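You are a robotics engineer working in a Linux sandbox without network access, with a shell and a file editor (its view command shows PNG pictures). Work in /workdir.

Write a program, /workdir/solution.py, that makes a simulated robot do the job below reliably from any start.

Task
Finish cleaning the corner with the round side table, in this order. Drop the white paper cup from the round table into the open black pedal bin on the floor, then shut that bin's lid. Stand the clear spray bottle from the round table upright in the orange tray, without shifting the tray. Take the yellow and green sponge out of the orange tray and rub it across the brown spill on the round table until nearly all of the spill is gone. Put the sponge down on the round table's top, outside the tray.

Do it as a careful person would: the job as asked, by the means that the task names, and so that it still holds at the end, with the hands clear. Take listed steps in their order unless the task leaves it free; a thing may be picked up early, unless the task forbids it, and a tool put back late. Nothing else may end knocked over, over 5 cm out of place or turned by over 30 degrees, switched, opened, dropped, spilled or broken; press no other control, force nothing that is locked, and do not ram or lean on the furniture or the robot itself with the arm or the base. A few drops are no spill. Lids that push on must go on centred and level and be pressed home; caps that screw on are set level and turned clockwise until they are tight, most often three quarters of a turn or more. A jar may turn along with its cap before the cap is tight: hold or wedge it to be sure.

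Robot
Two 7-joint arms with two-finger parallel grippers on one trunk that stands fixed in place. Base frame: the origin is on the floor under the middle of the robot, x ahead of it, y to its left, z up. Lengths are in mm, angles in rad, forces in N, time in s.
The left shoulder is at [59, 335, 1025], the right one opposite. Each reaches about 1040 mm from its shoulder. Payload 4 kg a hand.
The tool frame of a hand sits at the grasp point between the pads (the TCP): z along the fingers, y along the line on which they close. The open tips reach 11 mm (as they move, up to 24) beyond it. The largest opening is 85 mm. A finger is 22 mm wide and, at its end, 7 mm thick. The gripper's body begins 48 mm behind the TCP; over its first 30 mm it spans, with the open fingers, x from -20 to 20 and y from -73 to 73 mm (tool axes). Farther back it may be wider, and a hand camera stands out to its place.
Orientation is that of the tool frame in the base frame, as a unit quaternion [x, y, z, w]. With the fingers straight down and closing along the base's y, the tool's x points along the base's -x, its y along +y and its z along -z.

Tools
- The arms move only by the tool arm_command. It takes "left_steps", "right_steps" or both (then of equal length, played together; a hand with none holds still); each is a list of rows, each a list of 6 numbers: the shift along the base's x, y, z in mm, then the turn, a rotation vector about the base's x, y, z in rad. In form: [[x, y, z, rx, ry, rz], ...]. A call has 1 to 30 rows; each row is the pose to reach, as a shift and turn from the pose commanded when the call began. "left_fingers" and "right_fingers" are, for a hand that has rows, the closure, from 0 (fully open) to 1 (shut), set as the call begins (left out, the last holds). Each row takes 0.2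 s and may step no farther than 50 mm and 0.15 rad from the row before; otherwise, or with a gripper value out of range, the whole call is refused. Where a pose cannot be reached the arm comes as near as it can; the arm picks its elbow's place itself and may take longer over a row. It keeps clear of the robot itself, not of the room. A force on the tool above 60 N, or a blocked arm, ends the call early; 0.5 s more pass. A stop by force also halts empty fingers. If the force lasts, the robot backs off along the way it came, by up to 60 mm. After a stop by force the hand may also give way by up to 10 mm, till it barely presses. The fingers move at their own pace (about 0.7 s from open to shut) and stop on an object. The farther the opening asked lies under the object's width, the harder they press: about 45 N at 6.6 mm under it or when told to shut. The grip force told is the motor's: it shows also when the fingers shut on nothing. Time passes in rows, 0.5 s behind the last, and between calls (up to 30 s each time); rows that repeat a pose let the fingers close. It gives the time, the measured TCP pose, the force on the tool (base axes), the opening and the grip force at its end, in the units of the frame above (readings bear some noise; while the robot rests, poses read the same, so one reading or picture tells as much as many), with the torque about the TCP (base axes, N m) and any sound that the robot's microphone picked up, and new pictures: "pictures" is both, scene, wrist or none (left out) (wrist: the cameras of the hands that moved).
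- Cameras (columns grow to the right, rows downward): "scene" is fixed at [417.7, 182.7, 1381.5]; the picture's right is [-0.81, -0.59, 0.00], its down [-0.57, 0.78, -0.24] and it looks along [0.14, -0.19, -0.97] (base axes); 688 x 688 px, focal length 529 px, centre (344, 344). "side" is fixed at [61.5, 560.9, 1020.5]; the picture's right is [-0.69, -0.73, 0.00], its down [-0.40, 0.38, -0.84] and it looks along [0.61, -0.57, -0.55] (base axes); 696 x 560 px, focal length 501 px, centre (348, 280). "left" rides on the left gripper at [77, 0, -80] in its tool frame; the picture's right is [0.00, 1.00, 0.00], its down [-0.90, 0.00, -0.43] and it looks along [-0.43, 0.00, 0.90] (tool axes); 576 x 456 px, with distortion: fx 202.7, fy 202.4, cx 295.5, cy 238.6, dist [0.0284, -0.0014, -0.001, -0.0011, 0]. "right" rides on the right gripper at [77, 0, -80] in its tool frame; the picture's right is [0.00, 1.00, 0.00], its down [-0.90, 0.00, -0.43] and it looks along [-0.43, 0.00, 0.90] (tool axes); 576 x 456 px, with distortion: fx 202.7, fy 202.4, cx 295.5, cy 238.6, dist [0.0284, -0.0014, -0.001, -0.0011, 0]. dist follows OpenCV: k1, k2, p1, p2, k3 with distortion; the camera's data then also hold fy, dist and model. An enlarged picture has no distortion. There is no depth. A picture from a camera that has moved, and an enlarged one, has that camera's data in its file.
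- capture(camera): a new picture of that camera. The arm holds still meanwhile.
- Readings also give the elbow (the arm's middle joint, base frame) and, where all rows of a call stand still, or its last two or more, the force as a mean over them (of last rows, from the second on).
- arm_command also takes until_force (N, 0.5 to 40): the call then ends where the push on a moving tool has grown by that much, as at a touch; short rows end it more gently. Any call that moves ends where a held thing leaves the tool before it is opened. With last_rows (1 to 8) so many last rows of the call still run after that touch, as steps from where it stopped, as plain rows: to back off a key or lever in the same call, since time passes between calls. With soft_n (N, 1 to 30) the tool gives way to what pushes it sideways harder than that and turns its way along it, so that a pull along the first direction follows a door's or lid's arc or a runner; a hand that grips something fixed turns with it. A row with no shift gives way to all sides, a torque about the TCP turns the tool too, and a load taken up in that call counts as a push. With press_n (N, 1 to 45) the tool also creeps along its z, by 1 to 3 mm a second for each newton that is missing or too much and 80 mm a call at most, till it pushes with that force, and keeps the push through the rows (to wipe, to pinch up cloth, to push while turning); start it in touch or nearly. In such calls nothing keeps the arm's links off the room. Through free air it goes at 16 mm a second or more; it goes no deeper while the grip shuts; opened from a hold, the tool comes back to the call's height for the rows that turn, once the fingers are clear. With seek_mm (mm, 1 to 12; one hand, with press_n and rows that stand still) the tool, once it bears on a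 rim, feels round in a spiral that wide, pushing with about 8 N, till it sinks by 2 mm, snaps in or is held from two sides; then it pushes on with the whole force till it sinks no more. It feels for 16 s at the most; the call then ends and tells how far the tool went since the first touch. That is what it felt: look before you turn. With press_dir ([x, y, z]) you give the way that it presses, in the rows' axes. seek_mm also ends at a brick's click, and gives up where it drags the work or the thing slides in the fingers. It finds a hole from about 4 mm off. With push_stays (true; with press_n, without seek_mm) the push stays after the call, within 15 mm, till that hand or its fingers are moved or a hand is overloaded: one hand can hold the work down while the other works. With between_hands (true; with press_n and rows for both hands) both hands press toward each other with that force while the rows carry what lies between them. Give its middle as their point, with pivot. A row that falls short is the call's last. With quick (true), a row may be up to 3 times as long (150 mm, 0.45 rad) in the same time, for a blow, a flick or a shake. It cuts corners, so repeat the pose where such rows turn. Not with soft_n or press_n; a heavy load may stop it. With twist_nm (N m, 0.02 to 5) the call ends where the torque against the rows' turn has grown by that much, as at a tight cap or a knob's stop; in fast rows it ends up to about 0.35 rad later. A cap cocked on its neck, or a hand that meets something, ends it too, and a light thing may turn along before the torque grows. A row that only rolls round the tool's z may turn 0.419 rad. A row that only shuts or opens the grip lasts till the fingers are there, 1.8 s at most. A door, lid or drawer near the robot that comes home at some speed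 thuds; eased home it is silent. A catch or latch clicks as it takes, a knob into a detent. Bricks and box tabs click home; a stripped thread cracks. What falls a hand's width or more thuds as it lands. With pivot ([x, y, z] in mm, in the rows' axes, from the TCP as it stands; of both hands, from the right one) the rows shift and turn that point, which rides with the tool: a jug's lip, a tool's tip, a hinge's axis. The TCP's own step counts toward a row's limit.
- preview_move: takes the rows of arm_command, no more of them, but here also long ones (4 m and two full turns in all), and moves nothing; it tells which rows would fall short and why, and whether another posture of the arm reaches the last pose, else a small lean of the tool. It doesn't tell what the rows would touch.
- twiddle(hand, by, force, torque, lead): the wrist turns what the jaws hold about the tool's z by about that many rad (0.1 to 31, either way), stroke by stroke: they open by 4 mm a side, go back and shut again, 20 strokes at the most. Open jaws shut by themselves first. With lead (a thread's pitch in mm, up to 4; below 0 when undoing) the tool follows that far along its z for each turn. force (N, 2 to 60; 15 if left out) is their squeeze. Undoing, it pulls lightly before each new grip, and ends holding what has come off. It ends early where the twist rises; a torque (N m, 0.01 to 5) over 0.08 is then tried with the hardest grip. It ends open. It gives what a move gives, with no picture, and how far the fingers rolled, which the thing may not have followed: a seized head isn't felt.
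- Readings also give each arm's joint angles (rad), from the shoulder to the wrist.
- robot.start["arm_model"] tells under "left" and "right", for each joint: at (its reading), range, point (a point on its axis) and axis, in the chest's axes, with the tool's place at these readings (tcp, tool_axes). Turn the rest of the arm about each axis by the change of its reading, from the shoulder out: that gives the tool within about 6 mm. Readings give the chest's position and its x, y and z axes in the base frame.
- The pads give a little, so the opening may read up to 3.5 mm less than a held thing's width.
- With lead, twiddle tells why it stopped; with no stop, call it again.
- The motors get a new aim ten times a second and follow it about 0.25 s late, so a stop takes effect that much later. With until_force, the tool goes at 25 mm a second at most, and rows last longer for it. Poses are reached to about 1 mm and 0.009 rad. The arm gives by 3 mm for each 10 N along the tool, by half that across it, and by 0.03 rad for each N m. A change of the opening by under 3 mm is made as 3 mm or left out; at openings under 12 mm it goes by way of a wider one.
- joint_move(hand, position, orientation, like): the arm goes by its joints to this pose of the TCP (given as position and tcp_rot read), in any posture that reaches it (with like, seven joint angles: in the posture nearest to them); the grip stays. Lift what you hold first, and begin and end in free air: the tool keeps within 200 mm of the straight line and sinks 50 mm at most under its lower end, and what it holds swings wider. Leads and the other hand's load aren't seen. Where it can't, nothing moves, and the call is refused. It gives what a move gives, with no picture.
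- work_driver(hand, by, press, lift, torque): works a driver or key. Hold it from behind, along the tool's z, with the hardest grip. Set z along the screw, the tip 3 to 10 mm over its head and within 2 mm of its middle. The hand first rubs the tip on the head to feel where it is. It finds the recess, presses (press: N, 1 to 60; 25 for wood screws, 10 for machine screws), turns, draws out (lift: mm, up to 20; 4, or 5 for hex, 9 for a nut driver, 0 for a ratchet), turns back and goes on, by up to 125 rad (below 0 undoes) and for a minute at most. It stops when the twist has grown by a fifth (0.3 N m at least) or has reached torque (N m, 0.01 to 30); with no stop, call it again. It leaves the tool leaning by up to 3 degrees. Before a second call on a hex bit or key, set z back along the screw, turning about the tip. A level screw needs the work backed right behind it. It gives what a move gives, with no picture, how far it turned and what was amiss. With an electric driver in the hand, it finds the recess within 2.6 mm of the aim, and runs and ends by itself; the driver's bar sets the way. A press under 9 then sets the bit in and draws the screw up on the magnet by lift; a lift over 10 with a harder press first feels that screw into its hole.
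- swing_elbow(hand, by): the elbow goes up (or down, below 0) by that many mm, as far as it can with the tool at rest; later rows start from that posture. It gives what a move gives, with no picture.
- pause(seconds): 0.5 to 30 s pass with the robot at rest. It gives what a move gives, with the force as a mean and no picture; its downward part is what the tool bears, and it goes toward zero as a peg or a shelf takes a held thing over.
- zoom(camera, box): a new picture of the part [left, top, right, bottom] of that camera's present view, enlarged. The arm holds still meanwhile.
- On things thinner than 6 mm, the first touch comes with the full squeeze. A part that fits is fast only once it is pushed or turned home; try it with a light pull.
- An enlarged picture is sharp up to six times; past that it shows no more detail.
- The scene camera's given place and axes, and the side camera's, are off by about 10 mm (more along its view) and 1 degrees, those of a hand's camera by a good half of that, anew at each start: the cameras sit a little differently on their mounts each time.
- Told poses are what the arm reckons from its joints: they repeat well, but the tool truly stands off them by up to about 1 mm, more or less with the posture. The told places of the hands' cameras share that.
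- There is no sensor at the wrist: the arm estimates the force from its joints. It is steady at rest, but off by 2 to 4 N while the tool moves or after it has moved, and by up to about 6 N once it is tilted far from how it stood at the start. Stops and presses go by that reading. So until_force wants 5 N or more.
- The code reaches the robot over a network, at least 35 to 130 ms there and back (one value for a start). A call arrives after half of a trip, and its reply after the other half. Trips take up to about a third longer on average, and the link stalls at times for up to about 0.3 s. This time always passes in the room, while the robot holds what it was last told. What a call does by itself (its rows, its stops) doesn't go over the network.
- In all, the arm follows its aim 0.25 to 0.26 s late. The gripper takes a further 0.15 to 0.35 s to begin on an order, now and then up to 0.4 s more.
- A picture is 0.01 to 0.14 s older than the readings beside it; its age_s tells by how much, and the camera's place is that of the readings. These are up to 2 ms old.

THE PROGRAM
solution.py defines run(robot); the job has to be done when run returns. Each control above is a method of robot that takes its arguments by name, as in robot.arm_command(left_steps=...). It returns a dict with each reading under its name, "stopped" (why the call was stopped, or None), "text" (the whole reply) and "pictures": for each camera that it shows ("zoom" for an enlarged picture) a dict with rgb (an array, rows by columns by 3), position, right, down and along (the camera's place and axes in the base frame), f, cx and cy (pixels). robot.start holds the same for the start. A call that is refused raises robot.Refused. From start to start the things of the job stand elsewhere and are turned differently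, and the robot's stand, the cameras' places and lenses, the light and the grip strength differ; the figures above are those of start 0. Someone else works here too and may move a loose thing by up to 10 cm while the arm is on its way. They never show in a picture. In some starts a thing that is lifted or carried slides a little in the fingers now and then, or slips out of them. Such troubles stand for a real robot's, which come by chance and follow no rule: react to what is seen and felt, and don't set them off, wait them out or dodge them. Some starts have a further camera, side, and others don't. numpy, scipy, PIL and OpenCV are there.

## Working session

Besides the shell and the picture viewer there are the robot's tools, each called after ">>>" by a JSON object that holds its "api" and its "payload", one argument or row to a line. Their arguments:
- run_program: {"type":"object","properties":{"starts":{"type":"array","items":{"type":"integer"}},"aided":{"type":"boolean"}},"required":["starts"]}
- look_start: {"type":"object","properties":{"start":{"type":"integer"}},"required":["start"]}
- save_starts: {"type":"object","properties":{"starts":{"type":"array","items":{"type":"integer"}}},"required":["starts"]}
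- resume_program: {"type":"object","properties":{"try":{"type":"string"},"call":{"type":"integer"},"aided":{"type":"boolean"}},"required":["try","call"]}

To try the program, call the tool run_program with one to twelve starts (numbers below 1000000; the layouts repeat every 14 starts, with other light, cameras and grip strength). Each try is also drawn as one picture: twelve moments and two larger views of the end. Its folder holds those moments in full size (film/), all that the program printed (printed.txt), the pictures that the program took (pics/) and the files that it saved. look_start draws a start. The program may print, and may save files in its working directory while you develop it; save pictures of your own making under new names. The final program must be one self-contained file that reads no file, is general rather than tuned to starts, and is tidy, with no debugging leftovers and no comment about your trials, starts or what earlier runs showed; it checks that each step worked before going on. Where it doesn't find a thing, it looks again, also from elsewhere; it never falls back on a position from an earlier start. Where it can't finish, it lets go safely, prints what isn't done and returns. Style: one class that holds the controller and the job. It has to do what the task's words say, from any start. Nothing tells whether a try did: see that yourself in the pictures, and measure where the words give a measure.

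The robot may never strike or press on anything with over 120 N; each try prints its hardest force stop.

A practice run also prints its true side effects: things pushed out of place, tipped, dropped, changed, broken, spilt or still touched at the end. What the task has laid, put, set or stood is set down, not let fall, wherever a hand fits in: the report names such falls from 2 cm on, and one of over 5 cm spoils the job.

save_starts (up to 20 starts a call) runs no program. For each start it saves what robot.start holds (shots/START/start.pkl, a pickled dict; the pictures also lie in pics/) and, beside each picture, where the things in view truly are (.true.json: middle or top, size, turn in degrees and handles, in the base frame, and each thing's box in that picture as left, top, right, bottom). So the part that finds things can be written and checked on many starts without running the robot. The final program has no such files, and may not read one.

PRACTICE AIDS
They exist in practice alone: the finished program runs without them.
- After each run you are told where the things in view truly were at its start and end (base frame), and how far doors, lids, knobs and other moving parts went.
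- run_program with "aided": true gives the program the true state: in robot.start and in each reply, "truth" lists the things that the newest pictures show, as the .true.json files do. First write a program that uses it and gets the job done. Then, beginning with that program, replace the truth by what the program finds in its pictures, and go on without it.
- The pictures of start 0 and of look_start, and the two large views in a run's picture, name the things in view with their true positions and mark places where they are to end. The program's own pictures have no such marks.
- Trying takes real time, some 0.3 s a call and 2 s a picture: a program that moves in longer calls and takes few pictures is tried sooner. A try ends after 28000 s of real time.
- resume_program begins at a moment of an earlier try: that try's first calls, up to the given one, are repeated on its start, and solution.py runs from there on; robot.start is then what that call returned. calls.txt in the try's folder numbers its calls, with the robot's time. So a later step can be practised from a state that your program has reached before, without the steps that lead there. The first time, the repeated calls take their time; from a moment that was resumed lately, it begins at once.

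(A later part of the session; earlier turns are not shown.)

```bash
cd /workdir; cat src/40_job.py; cat src/50_run.py; cat src/dev_log.py; cat src/exp_cup.py; cat src/dev_both.py | tail -25
```

```text
    # ------------------------------------------------------------ the cup

    def cup_grasp(self, hand):
        """The grasp just under the rim, where the cup hangs in a light grip."""
        point = self.cup[0] + (CUP_HEIGHT - 13) * UP
        radial = self.radial(hand, point)
        options = list(itertools.product(round(radial, -1) + np.arange(-70, 71, 10), range(5, 81, 5)))
        grasps = [(point, hand_axes(az, tilt)) for az, tilt in options]
        costs = [((az - radial) / 120) ** 2 + ((tilt - 32) / 80) ** 2 for az, tilt in options]
        return self.best_grasp(hand, grasps, costs, {"cup": 7, "table": 12}, backed)

    def drop_pose(self, hand):
        mouth = self.bin[0]
        held = np.degrees(np.arccos(-self.taken_at[hand][1][2, 2]))
        options = list(itertools.product((-20, 0, 20), range(25, 66, 5), (85, 110, 140)))
        poses = [(mouth + height * UP, hand_axes(self.radial(hand, mouth) + az, tilt)) for az, tilt, height in options]
        costs = [(az / 60) ** 2 + ((tilt - held) / 20) ** 2 + height / 100 for az, tilt, height in options]
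        return poses[int(np.argmin(costs + self.crowding(hand, poses, hand_spheres(OPEN))))]

    def bring_over_bin(self, hand):
        for _ in range(3):
            if not self.carry(hand, self.drop_pose(hand)):
                return False
            self.find_bin(hand)
            if np.linalg.norm((self.pose(hand)[0] - self.bin[0])[:2]) < 25:
                return True
        return False

    def bottle_bars_the_cup(self):
        return (self.bottle is not None and np.linalg.norm(self.bottle[0] - self.cup[0]) < 200
                and min(self.cup_grasp(hand)[0] for hand in self.arms) > 1.5)

    def bin_the_cup(self):
        if self.seek(self.find_cup):
            if self.bottle_bars_the_cup():
                self.move_bottle(self.feet_aside)
            hand = min(self.arms, key=lambda h: self.cup_grasp(h)[0] + 0.5 * (h == "left"))
            if self.close_in(hand, self.find_cup, self.cup_grasp, backed):
                spheres, self.cup = rod_spheres(*self.cup, [(22, 24), (42, 31)]), None
                if self.pick_up(hand, [58], spheres, gentle=True) and self.bring_over_bin(hand):
                    self.let_go(hand, backed)
            self.withdraw(hand, backed)
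            if self.cup is not None or self.find_cup():
                return False
        self.cup = None
        return self.seek(self.cup_in_bin, self.bin[0])

    # ------------------------------------------------------------ the lid

    def lid_pose(self, angle, depth):
        """The open fingers on either side of the lid's free edge, reaching over it by depth."""
        hinge, along, normal = self.lid_frame(angle)
        az = self.bin[1]
        lean = np.interp(angle, [10, 98], [62, 18])
        axes = turn(heading(az + 90), -lean) @ hand_axes(az - 90, 0)
        return hinge + LID_LENGTH * along + 7 * normal + (depth - finger_tip(60)) * axes[:, 2], axes

    def ease_lid_down(self, hand):
        self.grip(hand, 60)
        for _ in range(3):
            aim = self.lid_pose(self.bin[2], -50)
            if not self.travel(hand, aim):
                return
            self.find_bin(hand)
            if pose_gap(aim, self.lid_pose(self.bin[2], -50))[0] < 25:
                break
        angle = self.bin[2]
        if not self.follow(hand, [self.lid_pose(angle, -25), self.lid_pose(angle, 32)], 12.0, until_force=10):
            self.back_off(hand, backed, 60)
        elif self.follow(hand, [self.lid_pose(a, 32) for a in np.arange(angle, 11, -4.0)], 25.0):
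            self.follow(hand, [self.lid_pose(12, -25)], 6.0)
            self.bin = (*self.bin[:2], 0.0)
        else:
            self.back_off(hand, backed, 60)

    def press_lid_home(self, hand):
        """Feel with the shut fingers whether the lid lies on the bin, and press it if it doesn't."""
        hinge, along, _ = self.lid_frame(0)
        above = (hinge + 200 * along + (70 + finger_tip(0)) * UP, hand_axes(self.radial(hand, hinge), 10))
        self.grip(hand, 0)
        if not self.travel(hand, above):
            return False
        for force in (6, 15, 30):
            touched = self.lower(hand, self.pose(hand)[0][2] - finger_tip(0) - hinge[2] - 15, force)
            height = self.pose(hand)[0][2] - finger_tip(0) - hinge[2]
            if not touched or height < LID_THICKNESS + 5:
                break
        self.follow(hand, [above], 20.0)
        return touched and height < LID_THICKNESS + 5

    def shut_the_lid(self):
        hand = "left"
        self.find_bin()
        if self.bin[2] > 30:
            self.ease_lid_down(hand)
        shut = self.bin[2] <= 30 and self.press_lid_home(hand)
        self.rest(hand)
        self.grip(hand, OPEN)
        self.find_bin()
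        return shut

    # ------------------------------------------------------------ the bottle

    @staticmethod
    def level_retreat(pose, distance):
        """Back from an upright thing, rising and steepening so that the wrist stays off the trunk."""
        az = bearing(pose[1][:, 2])
        return pose[0] + distance * (0.35 * UP - heading(az)), turn(heading(az + 90), 0.14 * distance) @ pose[1]

    def bottle_grasp(self, hand):
        foot, axis = self.bottle
        radial = self.radial(hand, foot)
        options = list(itertools.product(round(radial, -1) + np.arange(-60, 61, 10), (64, 68, 72)))
        grasps = [backed((foot + 82 * axis, hand_axes(az, tilt)), 5) for az, tilt in options]
        costs = [((az - radial - 10) / 100) ** 2 + ((tilt - 67) / 10) ** 2 for az, tilt in options]
        return self.best_grasp(hand, grasps, costs, {"bottle": 14, "trigger": 10, "table": 12}, self.level_retreat)

    def feet_in_tray(self):
        """Places for the bottle in the tray, with costs that keep it off the hands' way to the sponge."""
        centre, yaw = self.tray
        feet = centre + grid(range(-72, 73, 12), range(-48, 49, 12), [TRAY_FLOOR]) @ turn(UP, yaw).T
        if self.sponge is None:
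            return feet, np.zeros(len(feet))
        approach = self.sponge[0] - np.arange(0, 200, 10)[:, None] * heading(bearing(self.sponge[0]) - 15)
        return feet, (np.maximum(160 - KDTree(approach[:, :2]).query(feet[:, :2])[0], 0) / 50) ** 2

    def feet_aside(self):
        """Places for the bottle on the table's top, with costs that keep it far from the cup."""
        feet = self.support(spots(self.table, INLAY_RADIUS - 30, 20))
        feet = feet[oblong_gap(feet, *self.tray, TRAY_HALF) > 45]
        return feet, -np.linalg.norm(feet - self.cup[0], axis=1) / 100

    def bottle_place(self, hand, foot_in_hand, places):
        """The pose that stands the held bottle on the best of the places, with room for the hand to leave."""
        axes = self.taken_at[hand][1]
        poses, costs = [], []
        for (foot, cost), az in itertools.product(zip(*places()), range(-45, 46, 15)):
            turned = turn(UP, self.radial(hand, foot) + az - bearing(axes[:, 2])) @ axes
            poses.append((foot - turned @ foot_in_hand, turned))
            costs.append(cost + (az / 120) ** 2)
        total = costs + self.crowding(hand, poses, self.load[hand], {"table": None})
        for distance in (0, 40, 90):
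            leaving = [self.level_retreat(pose, distance) for pose in poses]
            total += self.crowding(hand, leaving, hand_spheres(OPEN), {"table": None, "tray": 15}) / 2
        return poses[int(np.argmin(total))] if np.isfinite(total.min()) else None

    def set_bottle_down(self, hand, foot_in_hand, places):
        """Bring the bottle over its place, make sure that the tray has stayed, and lower it."""
        for _ in range(3):
            place, tray = self.bottle_place(hand, foot_in_hand, places), self.tray
            if place is None or not self.carry(hand, shifted(place, 38 * UP)):
                return False
            if not (self.find_tray(hand) or self.find_tray()):
                self.carry(hand, shifted(self.level_retreat(place, 200), 80 * UP))
                self.find_tray()
            elif np.linalg.norm(self.tray[0] - tray[0]) < 10:
                return self.lower(hand, 53) and self.still_holds(hand)
        return False

    def move_bottle(self, places):
        """Stand the bottle on one of the places; True if it is seen upright afterwards."""
        hand, stands = "right", False
        if self.close_in(hand, self.find_bottle, self.bottle_grasp, self.level_retreat):
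            position, axes = self.pose(hand)
            foot_in_hand = (self.bottle[0] - position) @ axes
            # The lowest sphere reaches under the foot, as the bottle may slide down in the fingers.
            sections = [(h, BOTTLE_RADIUS) for h in range(4, 101, 24)] + [(135, 30), (160, 32)]
            spheres, self.bottle = rod_spheres(*self.bottle, sections), None
            if self.pick_up(hand, [36], spheres) and self.set_bottle_down(hand, foot_in_hand, places):
                position, axes = self.pose(hand)
                self.bottle = (position + axes @ foot_in_hand, UP)
                self.let_go(hand, self.level_retreat)
                stands = self.find_bottle(hand)
        self.withdraw(hand, self.level_retreat)
        return stands

    def stand_the_bottle(self):
        if not self.seek(self.find_bottle):
            return False
        return self.in_tray(self.bottle[0]) or (self.move_bottle(self.feet_in_tray) and self.in_tray(self.bottle[0]))

    # ------------------------------------------------------------ the sponge

    @staticmethod
    def steep_retreat(pose, distance):
        return shifted(pose, distance * (0.6 * UP - 0.45 * pose[1][:, 2]))

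    @staticmethod
    def sponge_pose(centre, az, tilt):
        """The grasp across the sponge's width, with the tips a little over its underside."""
        t = np.radians(tilt)
        height = finger_tip(44) * np.cos(t) + 11 * np.sin(t) + 10 - SPONGE_HALF[2]
        return centre + height * UP - 8 * np.sin(t) * heading(az), hand_axes(az, tilt)

    def sponge_grasp(self, hand, sponge=None):
        """The best grasp on the sponge, askew or off its middle if need be; of a given sponge, only a square one."""
        centre, yaw = sponge or self.sponge
        radial = self.radial(hand, centre)
        off = wrap(yaw - radial, 180)
        liberties = ([0], [0], [0]) if sponge else ((0, -12, 12, -24, 24), (0, -20), (0, -7, 7))
        grasps, costs = [], []
        for tilt, skew, along, across in itertools.product(range(10, 51, 5), *liberties):
            if abs(skew) / 3 + abs(across) < 12:
                az = radial + off + skew
                grasps.append(self.sponge_pose(centre + turn(UP, radial + off) @ [along, across, 0], az, tilt))
                costs.append(((tilt - 30) / 40) ** 2 + (off / 120) ** 2 + abs(skew) / 16 + (abs(along) + 2 * abs(across)) / 30)
        return self.best_grasp(hand, grasps, costs, {"sponge": None, "table": 8, "tray": 10}, self.steep_retreat)

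    def take_sponge(self, hand):
        if not self.close_in(hand, self.find_sponge, self.sponge_grasp, self.steep_retreat):
            return False
        (position, axes), centre = self.pose(hand), self.sponge[0]
        between_pads = centre - ((centre - position) @ axes[:, 1]) * axes[:, 1]
        self.sponge = None
        return self.pick_up(hand, [53, 42], sponge_spheres(between_pads, bearing(axes[:, 2])))

    def sponge_pose_at(self, hand, foot, az):
        """The pose that puts the held sponge flat on foot with its length along az."""
        axes = self.taken_at[hand][1]
        axes = turn(UP, az - bearing(axes[:, 2])) @ axes
        return foot + SPONGE_HALF[2] * UP - axes @ self.load[hand][:, :3].mean(axis=0), axes

    def set_sponge_down(self, hand, near, in_tray):
        """Lay the held sponge close to a point, where the right hand can take it, and see it lie."""
        options = []
        for dx, dy, az in itertools.product(range(-90, 91, 15), range(-90, 91, 15), range(-40, 41, 10)):
            foot = np.array([near[0] + dx, near[1] + dy, self.table[2] + TRAY_FLOOR * in_tray])
            if self.in_tray(foot) == in_tray and np.linalg.norm(foot - self.table) < TABLE_RADIUS - 60:
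                options.append((foot, az))
        poses = [self.sponge_pose_at(hand, *option) for option in options]
        costs = np.array([(np.linalg.norm((foot - near)[:2]) / 200) ** 2 for foot, _ in options])
        costs += self.crowding(hand, poses, self.load[hand], {"table": None, "tray": 15})
        costs += self.crowding(hand, poses, hand_spheres(OPEN), {"table": None, "tray": 10})
        for k in np.flatnonzero(costs < costs.min() + 1):
            costs[k] += min(self.sponge_grasp("right", (options[k][0] + SPONGE_HALF[2] * UP, options[k][1]))[0], 5) - 5
        if np.isinf(costs.min()) or not self.carry(hand, shifted(poses[int(np.argmin(costs))], 12 * UP)):
            return False
        self.lower(hand, 18)
        self.let_go(hand, self.steep_retreat)
        return self.find_sponge(hand)

    def fetch_sponge(self):
        """Get the sponge into the right hand; the left one first turns it if it lies crosswise."""
        if self.load["right"] is not None:
            return True
        self.withdraw("right", self.steep_retreat)
        if not self.seek(self.find_sponge):
            return False
        if self.sponge_grasp("right")[0] > max(0.8, self.sponge_grasp("left")[0]):
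            centre = self.sponge[0]
            turned = self.take_sponge("left") and self.set_sponge_down("left", centre, self.in_tray(centre))
            self.withdraw("left", self.steep_retreat)
            if not turned:
                return False
        return self.take_sponge("right")

    def strokes(self, hand, spill):
        """Sideways strokes, as (first pose, last pose), that together cover the spill's points."""
        if not len(spill):
            return []
        lanes = []
        middle = spill.mean(axis=0)
        radial = self.radial(hand, middle)
        spheres = hand_spheres(self.opening(hand))
        for az in radial + np.arange(-45, 46, 7.5):
            along, across = heading(az), heading(az + 90)
            a, b = (spill - middle) @ along, (spill - middle) @ across
            stops = np.arange(b.min() - 24, b.max() + 30, 6.0)
            origin = self.sponge_pose_at(hand, middle, az)
            for offset in np.arange(a.min() - 24, a.max() + 30, 6.0):
                shifts = offset * along + stops[:, None] * across
                poses = [shifted(origin, shift) for shift in shifts]
                free = np.linalg.norm((middle + shifts - self.table)[:, :2], axis=1) < TABLE_RADIUS - 30
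                free &= self.strain(hand, origin[0] + shifts, origin[1]) < 1
                for body, room in ((self.load[hand], 8), (spheres, 14)):
                    for name, gap in self.clearances(poses, body).items():
                        free &= (gap > room) | (name == "table")
                free = np.flatnonzero(free)
                run = max(np.split(free, np.flatnonzero(np.diff(free) > 1) + 1), key=len)
                if len(run) > 3:
                    covered = (abs(a - offset) < 34) & (b > stops[run[0]] - 18) & (b < stops[run[-1]] + 18)
                    worth = covered * (1 - abs(a - offset) / 300 - abs(az - radial) / 400)
                    lanes.append((worth, b, stops[run], [poses[k] for k in run]))
        strokes, left = [], np.ones(len(spill), bool)
        while lanes and len(strokes) < 4:
            worth, b, stops, poses = max(lanes, key=lambda lane: lane[0] @ left)
            gained = left & (worth > 0)
            if gained.sum() <= 0.01 * len(spill):
                break
            first, last = (int(np.argmin(abs(stops - end))) for end in (b[gained].min() - 24, b[gained].max() + 24))
            strokes.append((poses[first], poses[last]))
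            left &= ~gained
        return strokes

    def rub(self, hand, first, last):
        """Press the sponge on the table and draw it along a stroke and back."""
        if not self.carry(hand, shifted(first, 12 * UP)):
            return False
        self.lower(hand, 18)
        start = self.pose(hand)
        rows = rows_from(start, sample_path([start, shifted(start, last[0] - first[0]), start], 15.0))
        self.command(hand, rows[:30], press_n=8, press_dir=[0, 0, -1])
        self.follow(hand, [shifted(self.pose(hand), 16 * UP)], 12.0)
        return self.still_holds(hand)

    def wipe_the_spill(self):
        hand = "right"
        if self.load[hand] is None and not self.seek(self.find_spill):
            return False
        if not self.fetch_sponge():
            return False
        middle = self.spill.mean(axis=0)
        az = self.radial(hand, middle)
        for _ in range(3):
            if not all(self.rub(hand, *stroke) for stroke in self.strokes(hand, self.remains)):
                return False
            if not self.carry(hand, (middle - 175 * heading(az) + 130 * UP, hand_axes(az, 30))):
                return False
            self.find_spill(hand)
            if len(self.remains) < 0.02 * len(self.spill):
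                return True
        return len(self.remains) < 0.06 * len(self.spill)

    def put_the_sponge_down(self):
        hand = "right"
        if self.load[hand] is None and not (self.seek(self.find_sponge) and self.sponge_on_table()):
            self.fetch_sponge()
        if self.load[hand] is not None:
            self.set_sponge_down(hand, self.table if self.spill is None else self.spill.mean(axis=0), False)
        self.withdraw(hand, self.steep_retreat)
        return self.seek(self.find_sponge) and self.sponge_on_table()

    def sponge_on_table(self):
        centre = self.sponge[0]
        return (oblong_gap(centre, *self.tray, TRAY_HALF) > 25
                and np.linalg.norm(centre - self.table) < TABLE_RADIUS - 20)

    def in_tray(self, point):
        return bool(oblong_gap(point, *self.tray, TRAY_HALF) < -15)

    # ------------------------------------------------------------ the whole job

    def succeeds(self, step, *arguments):
        """Try a step a few times; a call that the robot refuses only ends that try."""
        for _ in range(5):
            try:
                if step(*arguments):
                    return True
            except self.robot.Refused as refusal:
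                print("Refused:", refusal)
        return False

    def work(self):
        steps = {"dropping the cup into the bin": self.bin_the_cup,
                 "shutting the bin's lid": self.shut_the_lid,
                 "standing the bottle in the tray": self.stand_the_bottle,
                 "wiping up the spill": self.wipe_the_spill,
                 "putting the sponge down on the table": self.put_the_sponge_down}
        undone = list(steps)
        if all([self.succeeds(self.wake, hand) for hand in self.arms]) and self.succeeds(self.survey):
            for name, step in steps.items():
                if self.succeeds(step):
                    undone.remove(name)
                elif step != self.wipe_the_spill:       # the sponge is put down even if some of the spill stays
                    break
        for hand in self.arms:
            self.succeeds(self.withdraw, hand, self.steep_retreat)
        print("Not done: " + "; ".join(undone) if undone else "The corner is clean.")


def run(robot):
    CornerCleaner(robot).work()


def log(*a):
    with open('dev.txt','a') as f: print(*a,file=f)
class Dev(CornerCleaner):
    T={}
    def command(self, hand, rows, **options):
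        ok=super().command(hand, rows, **options); o=self.state
        extra=[l[:110] for l in o['text'].split('\n') if l and not l.startswith(('left_','right_','chest','clock','left joints','right joints'))]
        import inspect
        who=[f.function for f in inspect.stack(0)[1:8] if f.function not in('follow','work','run','succeeds','<genexpr>','<listcomp>','st')][:3]
        log(hand[0],o['clock'],len(rows),'/'.join(who),np.round(o[hand+'_position']).astype(int),np.round(o[hand+'_joint angles'],2).tolist(),'F',o[hand+'_wrist_force'],'w',o[hand+'_grip_width'],o[hand+'_grasp_force'],extra or '')
        return ok
    def travel(self,hand,goal,step=35.):
        ok=super().travel(hand,goal,step)
        if not ok: log('TRAVEL FAILED',hand,goal[0].round(),self.state['stopped'])
        return ok
    def succeeds(self,step,*a):
        def st():
            r=step(*a)
            if not a or not r: log('STEP',step.__name__,r)
            return r
        return super().succeeds(st)
    def picture(self,hand,around):
        import json,inspect
        p=super().picture(hand,around)
        with open('log.jsonl','a') as f: f.write(json.dumps({'cam':hand or 'scene','who':[f.function for f in inspect.stack(0)[2:6]],'T':{},'mounts':{k:v.tolist() for k,v in self.mounts.items()},'state':{k:v for k,v in self.state.items() if k.startswith(('left_','right_'))},'load':{h:None if v is None else v.tolist() for h,v in self.load.items()}})+'\n')
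        return p
def _wrap(name,attr):
    def f(self,hand=None):
        r=getattr(CornerCleaner,name)(self,hand); v=getattr(self,attr)
        if attr=='remains': v=None if v is None else (len(v),len(self.spill))
        log('  ',name,hand,bool(r),None if v is None else [np.round(x,1).tolist() for x in v]); return r
    f.__name__=name; setattr(Dev,name,f)
for n,a in (('find_cup','cup'),('find_bottle','bottle'),('find_sponge','sponge'),('find_bin','bin'),('find_tray','tray'),('find_table','table'),('find_spill','remains'),('cup_in_bin','bin')): _wrap(n,a)

def run(robot):
    c=Dev(robot); c.work()

def run(robot):
    c=Dev(robot); h='right'; c.wake(h)
    for t in robot.start['truth']: c.T[t['name'] if not(t['name']=='round side table' and 'top' in t) else 'spot']=t
    c.table=np.array(c.T['spot']['top'])+[138,53,0]; c.desk=(c.table+47*heading(-45)+239*UP,heading(-45)); c.read()
    for depth,tilt,ws in ((20,32,[62]),(20,32,[60]),(20,32,[58]),(12,32,[58]),(30,60,[54]),(30,60,[51]),(20,32,[64,60,56])):
        if c.cup is None: break
        foot=c.cup[0]; g=(foot+(70-depth)*UP,hand_axes(20,tilt))
        c.travel(h,backed(g,70)); c.follow(h,[g],14.)
        out=[]
        def rd():
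            o=c.state; out.append('%.0f/%.1f%s'%(o[h+'_grip_width'],o[h+'_grasp_force'],'!' if o['stopped'] else ''))
        for w in ws: c.grip(h,w); rd()
        for k,d in enumerate(([0,0,0],[0,0,12],[15,0,0],[-15,0,0],[0,15,0],[0,-15,0],[15,0,0],[-15,0,0],[0,0,0])):
            c.state=robot.arm_command(right_steps=[[*d,0,0,0]]); rd()
        c.peek(h); t=c.T['used paper cup']; rel=np.round(np.array(t['centre'])-c.pose(h)[0]-(foot+35*UP-g[0])).astype(int)
        c.follow(h,[shifted(g,max(0,-rel[2])*UP*(rel[2]>-10))],14.); c.grip(h,85); c.follow(h,[backed(g,70)]); c.peek(h); c.read()
        print(depth,tilt,ws,' '.join(out),'slid',rel,'tilt',t['tilt'])
def run(robot):
    c=Dev(robot); c.work()

def run(robot):
    c=Dev(robot); h='right'
    for a in c.arms: c.wake(a)
    c.survey(); U,V=heading(-45.),heading(45.); out=open('cyc.txt','w')
    def note(tag):
        s=c.state; print(f"{tag}{s[h+'_grip_width']}/{s[h+'_grasp_force']}"+('!' if 'left the tool' in (s['stopped'] or '') else '')+('T' if 'thud' in s['text'] else ''),end=' ',file=out,flush=True)
    for k in range(10):
        if k==0:
            if not c.close_in(h,c.find_cup,c.cup_grasp,backed): break
        else:
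            if not c.find_cup(h): print('GONE',file=out); break
            g=c.cup_grasp(h)[1]
            if g is None: break
            c.follow(h,[backed(g,45)],20.); c.find_cup(h); c.follow(h,[c.cup_grasp(h)[1]],14.)
        start=c.pose(h); c.grip(h,58); note('g'); c.state=robot.pause(seconds=1.5); note('p')
        c.follow(h,[shifted(start,12*UP)],8.); note('l')
        for u in (-70,-150,-70,-150,-110):
            goal=(np.r_[(c.table+u*U-135*V)[:2],start[0][2]+22],start[1])
            c.follow(h,[goal],35.); note('')
        c.follow(h,[(np.r_[c.pose(h)[0][:2],start[0][2]+1],start[1])],8.); note('d')
        here=c.pose(h); c.cup=(np.r_[here[0][:2],521.],UP); c.grip(h,OPEN); c.back_off(h,backed,90); c.find_cup(h)
        print('off',np.linalg.norm((c.cup[0]-here[0])[:2]).round(),file=out,flush=True)
```

```bash
cd /workdir; ls runs/019_start101; cat runs/019_start101/printed.txt | head -30; sed -n 1,60p runs/019_start107/calls.txt | cut -c1-200 | tail -30
```

```text
calls.txt
cyc.txt
dev.txt
film
film.png
log.jsonl
pics
printed.txt
solution.py
31 55.3 s arm_command
32 55.3 s capture
33 58.6 s arm_command
34 58.7 s capture
35 61.0 s arm_command
36 61.0 s capture
37 63.9 s arm_command
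38 63.9 s capture
39 65.3 s arm_command
40 67.3 s pause
41 68.3 s arm_command
42 69.2 s arm_command
43 70.3 s arm_command
44 71.5 s arm_command
45 72.7 s arm_command
46 73.7 s arm_command
47 74.9 s arm_command
48 76.2 s arm_command
49 77.8 s arm_command
50 77.8 s capture
51 78.0 s capture
52 79.4 s arm_command
53 79.4 s capture
54 81.0 s arm_command
55 82.8 s arm_command
56 84.9 s pause
57 85.8 s arm_command
58 87.5 s arm_command
59 88.7 s arm_command
60 89.8 s arm_command
```

```bash
cd /workdir; ls runs | sed 's/_start.*//' | sort | uniq -c; ls runs | head -40; for d in runs/00[1-6]*; do echo "== $d"; head -c 1500 $d/printed.txt; done | head -120
```

```text
      1 002
      1 004
      1 005
      1 006
      1 007
      1 008
      6 009
     12 010
      4 011
      4 012
      4 013
      4 014
     12 015
     12 016
     10 017
      5 018
     10 019
002_start0
004_start0
005_start0
006_start3
007_start12
008_start4
009_start2
009_start27
009_start5
009_start6
009_start7
009_start9
010_start14
010_start15
010_start16
010_start17
010_start18
010_start19
010_start20
010_start21
010_start22
010_start23
010_start24
010_start25
011_start14
011_start17
011_start22
011_start24
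012_start17
012_start22
012_start24
012_start27
013_start28
013_start30
013_start36
013_start39
014_start28
014_start30
014_start36
014_start39
== runs/002_start0
[{'name': 'used paper cup', 'centre': [580.0, -124.0, 556.0], 'size': [65.0, 62.0, 70.0], 'yaw': -56.0, 'tilt': 0, 'foot_top_z': [521.0, 591.0]}, {'name': 'inner pail', 'centre': [536.0, 225.0, 173.0], 'size': [222.0, 216.0, 248.0], 'yaw': -42.0, 'tilt': 0, 'foot_top_z': [49.0, 297.0]}, {'name': 'floor bin lid', 'centre': [653.0, 355.0, 427.0], 'handles': [[657.0, 360.0, 578.0]], 'moves': 'turns', 'axis': [-0.74, 0.67, 0.0], 'pivot': [629.0, 328.0, 312.0], 'now': 98.0, 'shut_open': [0.0, 98.0]}, {'name': 'spray bottle', 'centre': [672.0, -332.0, 593.0], 'size': [43.0, 43.0, 145.0], 'yaw': -45.0, 'tilt': 0, 'foot_top_z': [521.0, 666.0]}, {'name': 'orange tray', 'top': [800.0, -36.0, 524.0], 'size': [226.0, 184.0], 'yaw': -57.0}, {'name': 'sponge', 'centre': [767.0, 14.0, 540.0], 'corners': [[820.0, 4.0, 527.0], [756.0, 67.0, 527.0], [714.0, 25.0, 527.0], [777.0, -38.0, 553.0]], 'top_z': 556.0}, {'name': 'round side table', 'top': [675.0, -220.0, 521.0], 'size': [180.0, 120.0], 'yaw': -45.0}, {'name': 'spray head', 'centre': [666.0, -326.0, 618.0], 'size': [57.0, 30.0, 177.0], 'yaw': -45.0, 'tilt': 0, 'foot_top_z': [529.0, 706.0]}, {'name': 'plastic tray', 'centre': [800.0, -36.0, 543.0], 'size': [270.0, 228.0, 45.0], 'yaw': -57.0, 'tilt': 0, 'foot_top_z': [521.0, 566.0]}, {'name': 'round side table', 'centre': [813.0, -167.0, 261.0], 'size': [558.0, 558.0, 521.0], 'yaw': -45.0, 'tilt': 0, 'foot_top_z': [0.0, 521.0]}]
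side spray bottle 5.14 times; it has an f, cx and cy of its == runs/004_start0
left 2.1 None [399.7, 399.9, 800.5] [-0.675, 0.62, -0.651, 2.15, 0.689, 0.585, 2.662] [243.9, 486.0, 1369.9] [0.6, -0.2, -0.5]
right 6.0 None [559.8, -50.3, 799.8] [0.609, 1.428, 0.452, 2.201, 0.293, -2.053, 2.84] [405.0, -96.1, 1082.0] [1.2, 2.7, 2.8]
right 9.3 None [560.0, -50.1, 799.4] [0.017, 1.449, -0.211, 2.135, 0.737, -1.754, 2.016] [476.9, -328.2, 1077.9] [2.2, 1.5, 3.3]
clock: 9.3
left_position: [399.8, 399.7, 800.4]
left_tcp_rot: [0.0, 1.0, 0.0, 0.001]
left_wrist_force: [0.7, 0.0, -0.9]
left_torque: [0.07, 0.02, -0.16]
left_grip_width: 85.2
left_grasp_force: 0.2
left_joint angles: [-0.675, 0.62, -0.651, 2.149, 0.689, 0.586, 2.662]
left_elbow: [244.0, 486.0, 1368.9]
right_position: [560.0, -50.1, 799.4]
right_tcp_rot: [0.272, 0.654, 0.652, 0.27]
right_wrist_force: [2.2, 1.5, 3.3]
right_torque: [-0.07, 0.36, 0.11]
right_grip_width: 85.2
right_grasp_force: 0.0
right_joint angles: [0.017, 1.449, -0.211, 2.135, 0.737, -1.754, 2.016]
right_elbow: [476.9, -328.2, 1077.9]
right joints allow a turn about the tool's z of: [6.283, -1.396]
chest position: [-0.1, 0.0, 1024.9]
chest axes: [[1.0, 0.0, 0.0], [0.0, 1.0, 0.0], [0.0, 0.0, 1.0]]
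right 12.6 None [561.5, -48.8, 800.7] [0.424, 1.429, 0.232, 2.147, 0.438, -2.047, 3.063] [442.0, -164.0, 1081.9] [1.8, 2.0, 2.7]
0.75 20.7 14.4
0.5 42.8 15.5
0.4 50.8 16.7
0.3 60.0 17.9
0.2 68.0 19.0
0.1 76.8 20.2
0 84.8 21.4
== runs/005_start0
l 2.3  [380 430 800] [-0.8  0.6 -0.7  2.2  0.7  0.6  2.7] F [0.6, -0.7, -0.2] w 85.2 0.1 []
r 4.3  [ 536 -141  670] [ 0.7  1.   0.4  2.1  0.7 -0.4  2.3] F [-0.5, 0.1, 1.7] w 85.2 0.1 []
r 5.6  [ 580 -123  571] [ 0.7  1.3  0.4  1.8  0.6 -0.4  2.2] F [-0.5, 0.0, 1.5] w 85.2 0.0 []
r 6.8  [ 580 -123  571] [ 0.7  1.3  0.4  1.8  0.6 -0.5  2.2] F [-0.5, 0.0, 1.5] w 66.5 0.0 []
r 7.8  [ 580 -123  571] [ 0.7  1.3  0.4  1.8  0.6 -0.5  2.2] F [-0.5, 0.0, 1.5] w 62.4 0.1 []
r 9.1  [ 580 -123  571] [ 0.7  1.3  0.4  1.8  0.6 -0.5  2.2] F [-0.7, 0.0, 2.0] w 59.7 0.5 []
r 10.2  [ 580 -124  572] [ 0.7  1.3  0.4  1.8  0.6 -0.5  2.2] F [-0.8, -0.2, 2.8] w 54.7 2.4 []
r 11.4  [ 581 -124  620] [ 0.6  1.1  0.4  1.9  0.7 -0.4  2.2] F [0.4, -0.5, 2.1] w 55.3 2.0 []
{'name': 'used paper cup', 'centre': [580.0, -124.0, 605.0], 'size': [65.0, 62.0, 70.0], 'yaw': -55.0, 'tilt': 0, 'foot_top_z': [570.0, 640.0]}
r 13.8  [536 225 619] [ 0.9  1.3  0.2  1.4  0.8 -0.2  2.3] F [0.4, -0.6, 1.9] w 55.3 2.3 []
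r 15.8  [536 225 400] [ 1.   1.8  0.2  0.9  0.6 -0.2  2.3] F [0.1, 0.7, 1.8] w 55.3 1.8 []
r 17.1  [536 224 400] [ 1.   1.8  0.2  0.9  0.6 -0.2  2.3] F [0.4, 0.6, 1.9] w 84.8 0.0 ['heard: thud']
r 19.3  [536 225 651] [ 0.9  1.2  0.1  1.4  0.8 -0.1  2.2] F [1.0, -0.3, 2.4] w 84.8 0.0 []
r 22.8  [ 419 -251  759] [-0.   0.7 -0.4  2.1  0.6  0.4  2.4] F [-0.9, -0.5, 1.7] w 84.8 0.0 []
l 25.1  [621 318 647] [0.3 1.1 0.1 1.7 0.6 0.3 1.5] F [-0.5, -0.8, -0.7] w 0.0 36.1 []
l 26.4  [678 385 635] [0.1 1.2 0.  1.4 0.== runs/006_start3
l 2.0  [420 400 800] [-0.7  0.7 -0.8  2.1  0.8  0.7  2.6] F [1.6, -1.7, -0.6] w 85.3 0.0 []
r 5.3  [ 450 -330  760] [-0.4  0.7 -0.5  2.4  2.2  0.4  2.5] F [1.1, -1.0, -0.1] w 85.3 0.1 []
r 7.5  [ 451 -330  761] [-0.5  1.  -0.9  2.5  2.3  1.1  3. ] F [0.2, -1.5, 1.6] w 85.3 0.1 ['right hand out of reach, approached as far as the arm can: row 6 (row 6: joint 4, 7 at its end (1 is at the shoulder); short by 1.0 mm and 0.157 rad)']
r 11.0  [ 574 -275  630] [0.5 1.6 0.1 2.1 2.5 1.6 2.7] F [0.1, -4.6, -0.4] w 85.3 0.0 []
r 12.8  [ 702 -296  610] [0.6 1.6 0.4 1.8 2.6 1.2 2.7] F [0.0, -4.7, 0.2] w 85.3 0.0 []
r 15.3  [ 702 -296  610] [0.6 1.6 0.4 1.8 2.6 1.2 2.7] F [-1.3, -6.2, 0.1] w 42.4 14.5 []
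r 16.2  [ 702 -295  624] [0.6 1.6 0.4 1.8 2.6 1.2 2.6] F [1.5, -5.5, -1.2] w 42.4 14.6 []
r 19.0  [844 -66 625] [0.7 1.7 0.6 1.2 2.7 0.7 2.7] F [-0.7, -4.8, -1.6] w 42.4 14.4 []
r 20.8 stopped in row 1 (right hand): the force on the tool changed by as much as was asked; the commanded pose now lies on the row's line, as far along as the tool got [843 -67 612] [0.7 1.7 0.6 1.2 2.7 0.7 2.7] F [0.0, -4.6, 0.7] w 42.4 14.3 []
{'name': 'spray bottle', 'centre': [848.0, -66.0, 597.0], 'size': [43.0, 43.0, 145.0], 'yaw': -26.0, 'tilt': 0, 'foot_top_z': [524.0, 669.0]}
r 22.8  [843 -67 612] [0.7 1.7 0.6 1.2 2.7 0.7 2.7] F [0.2, -4.9, 0.4] w 85.3 0.0 []
r 24.6  [695 -93 733] [0.9 1.4 0.6 1.9 2.8 1.  2.5] F [-1.0, -6.1, -1.9] w 85.3 0.1 []
r 26.9  [ 497 -282  754] [0.2 0.8 0.  2.5 3.1 0.8 3.1] F [2.5,
```

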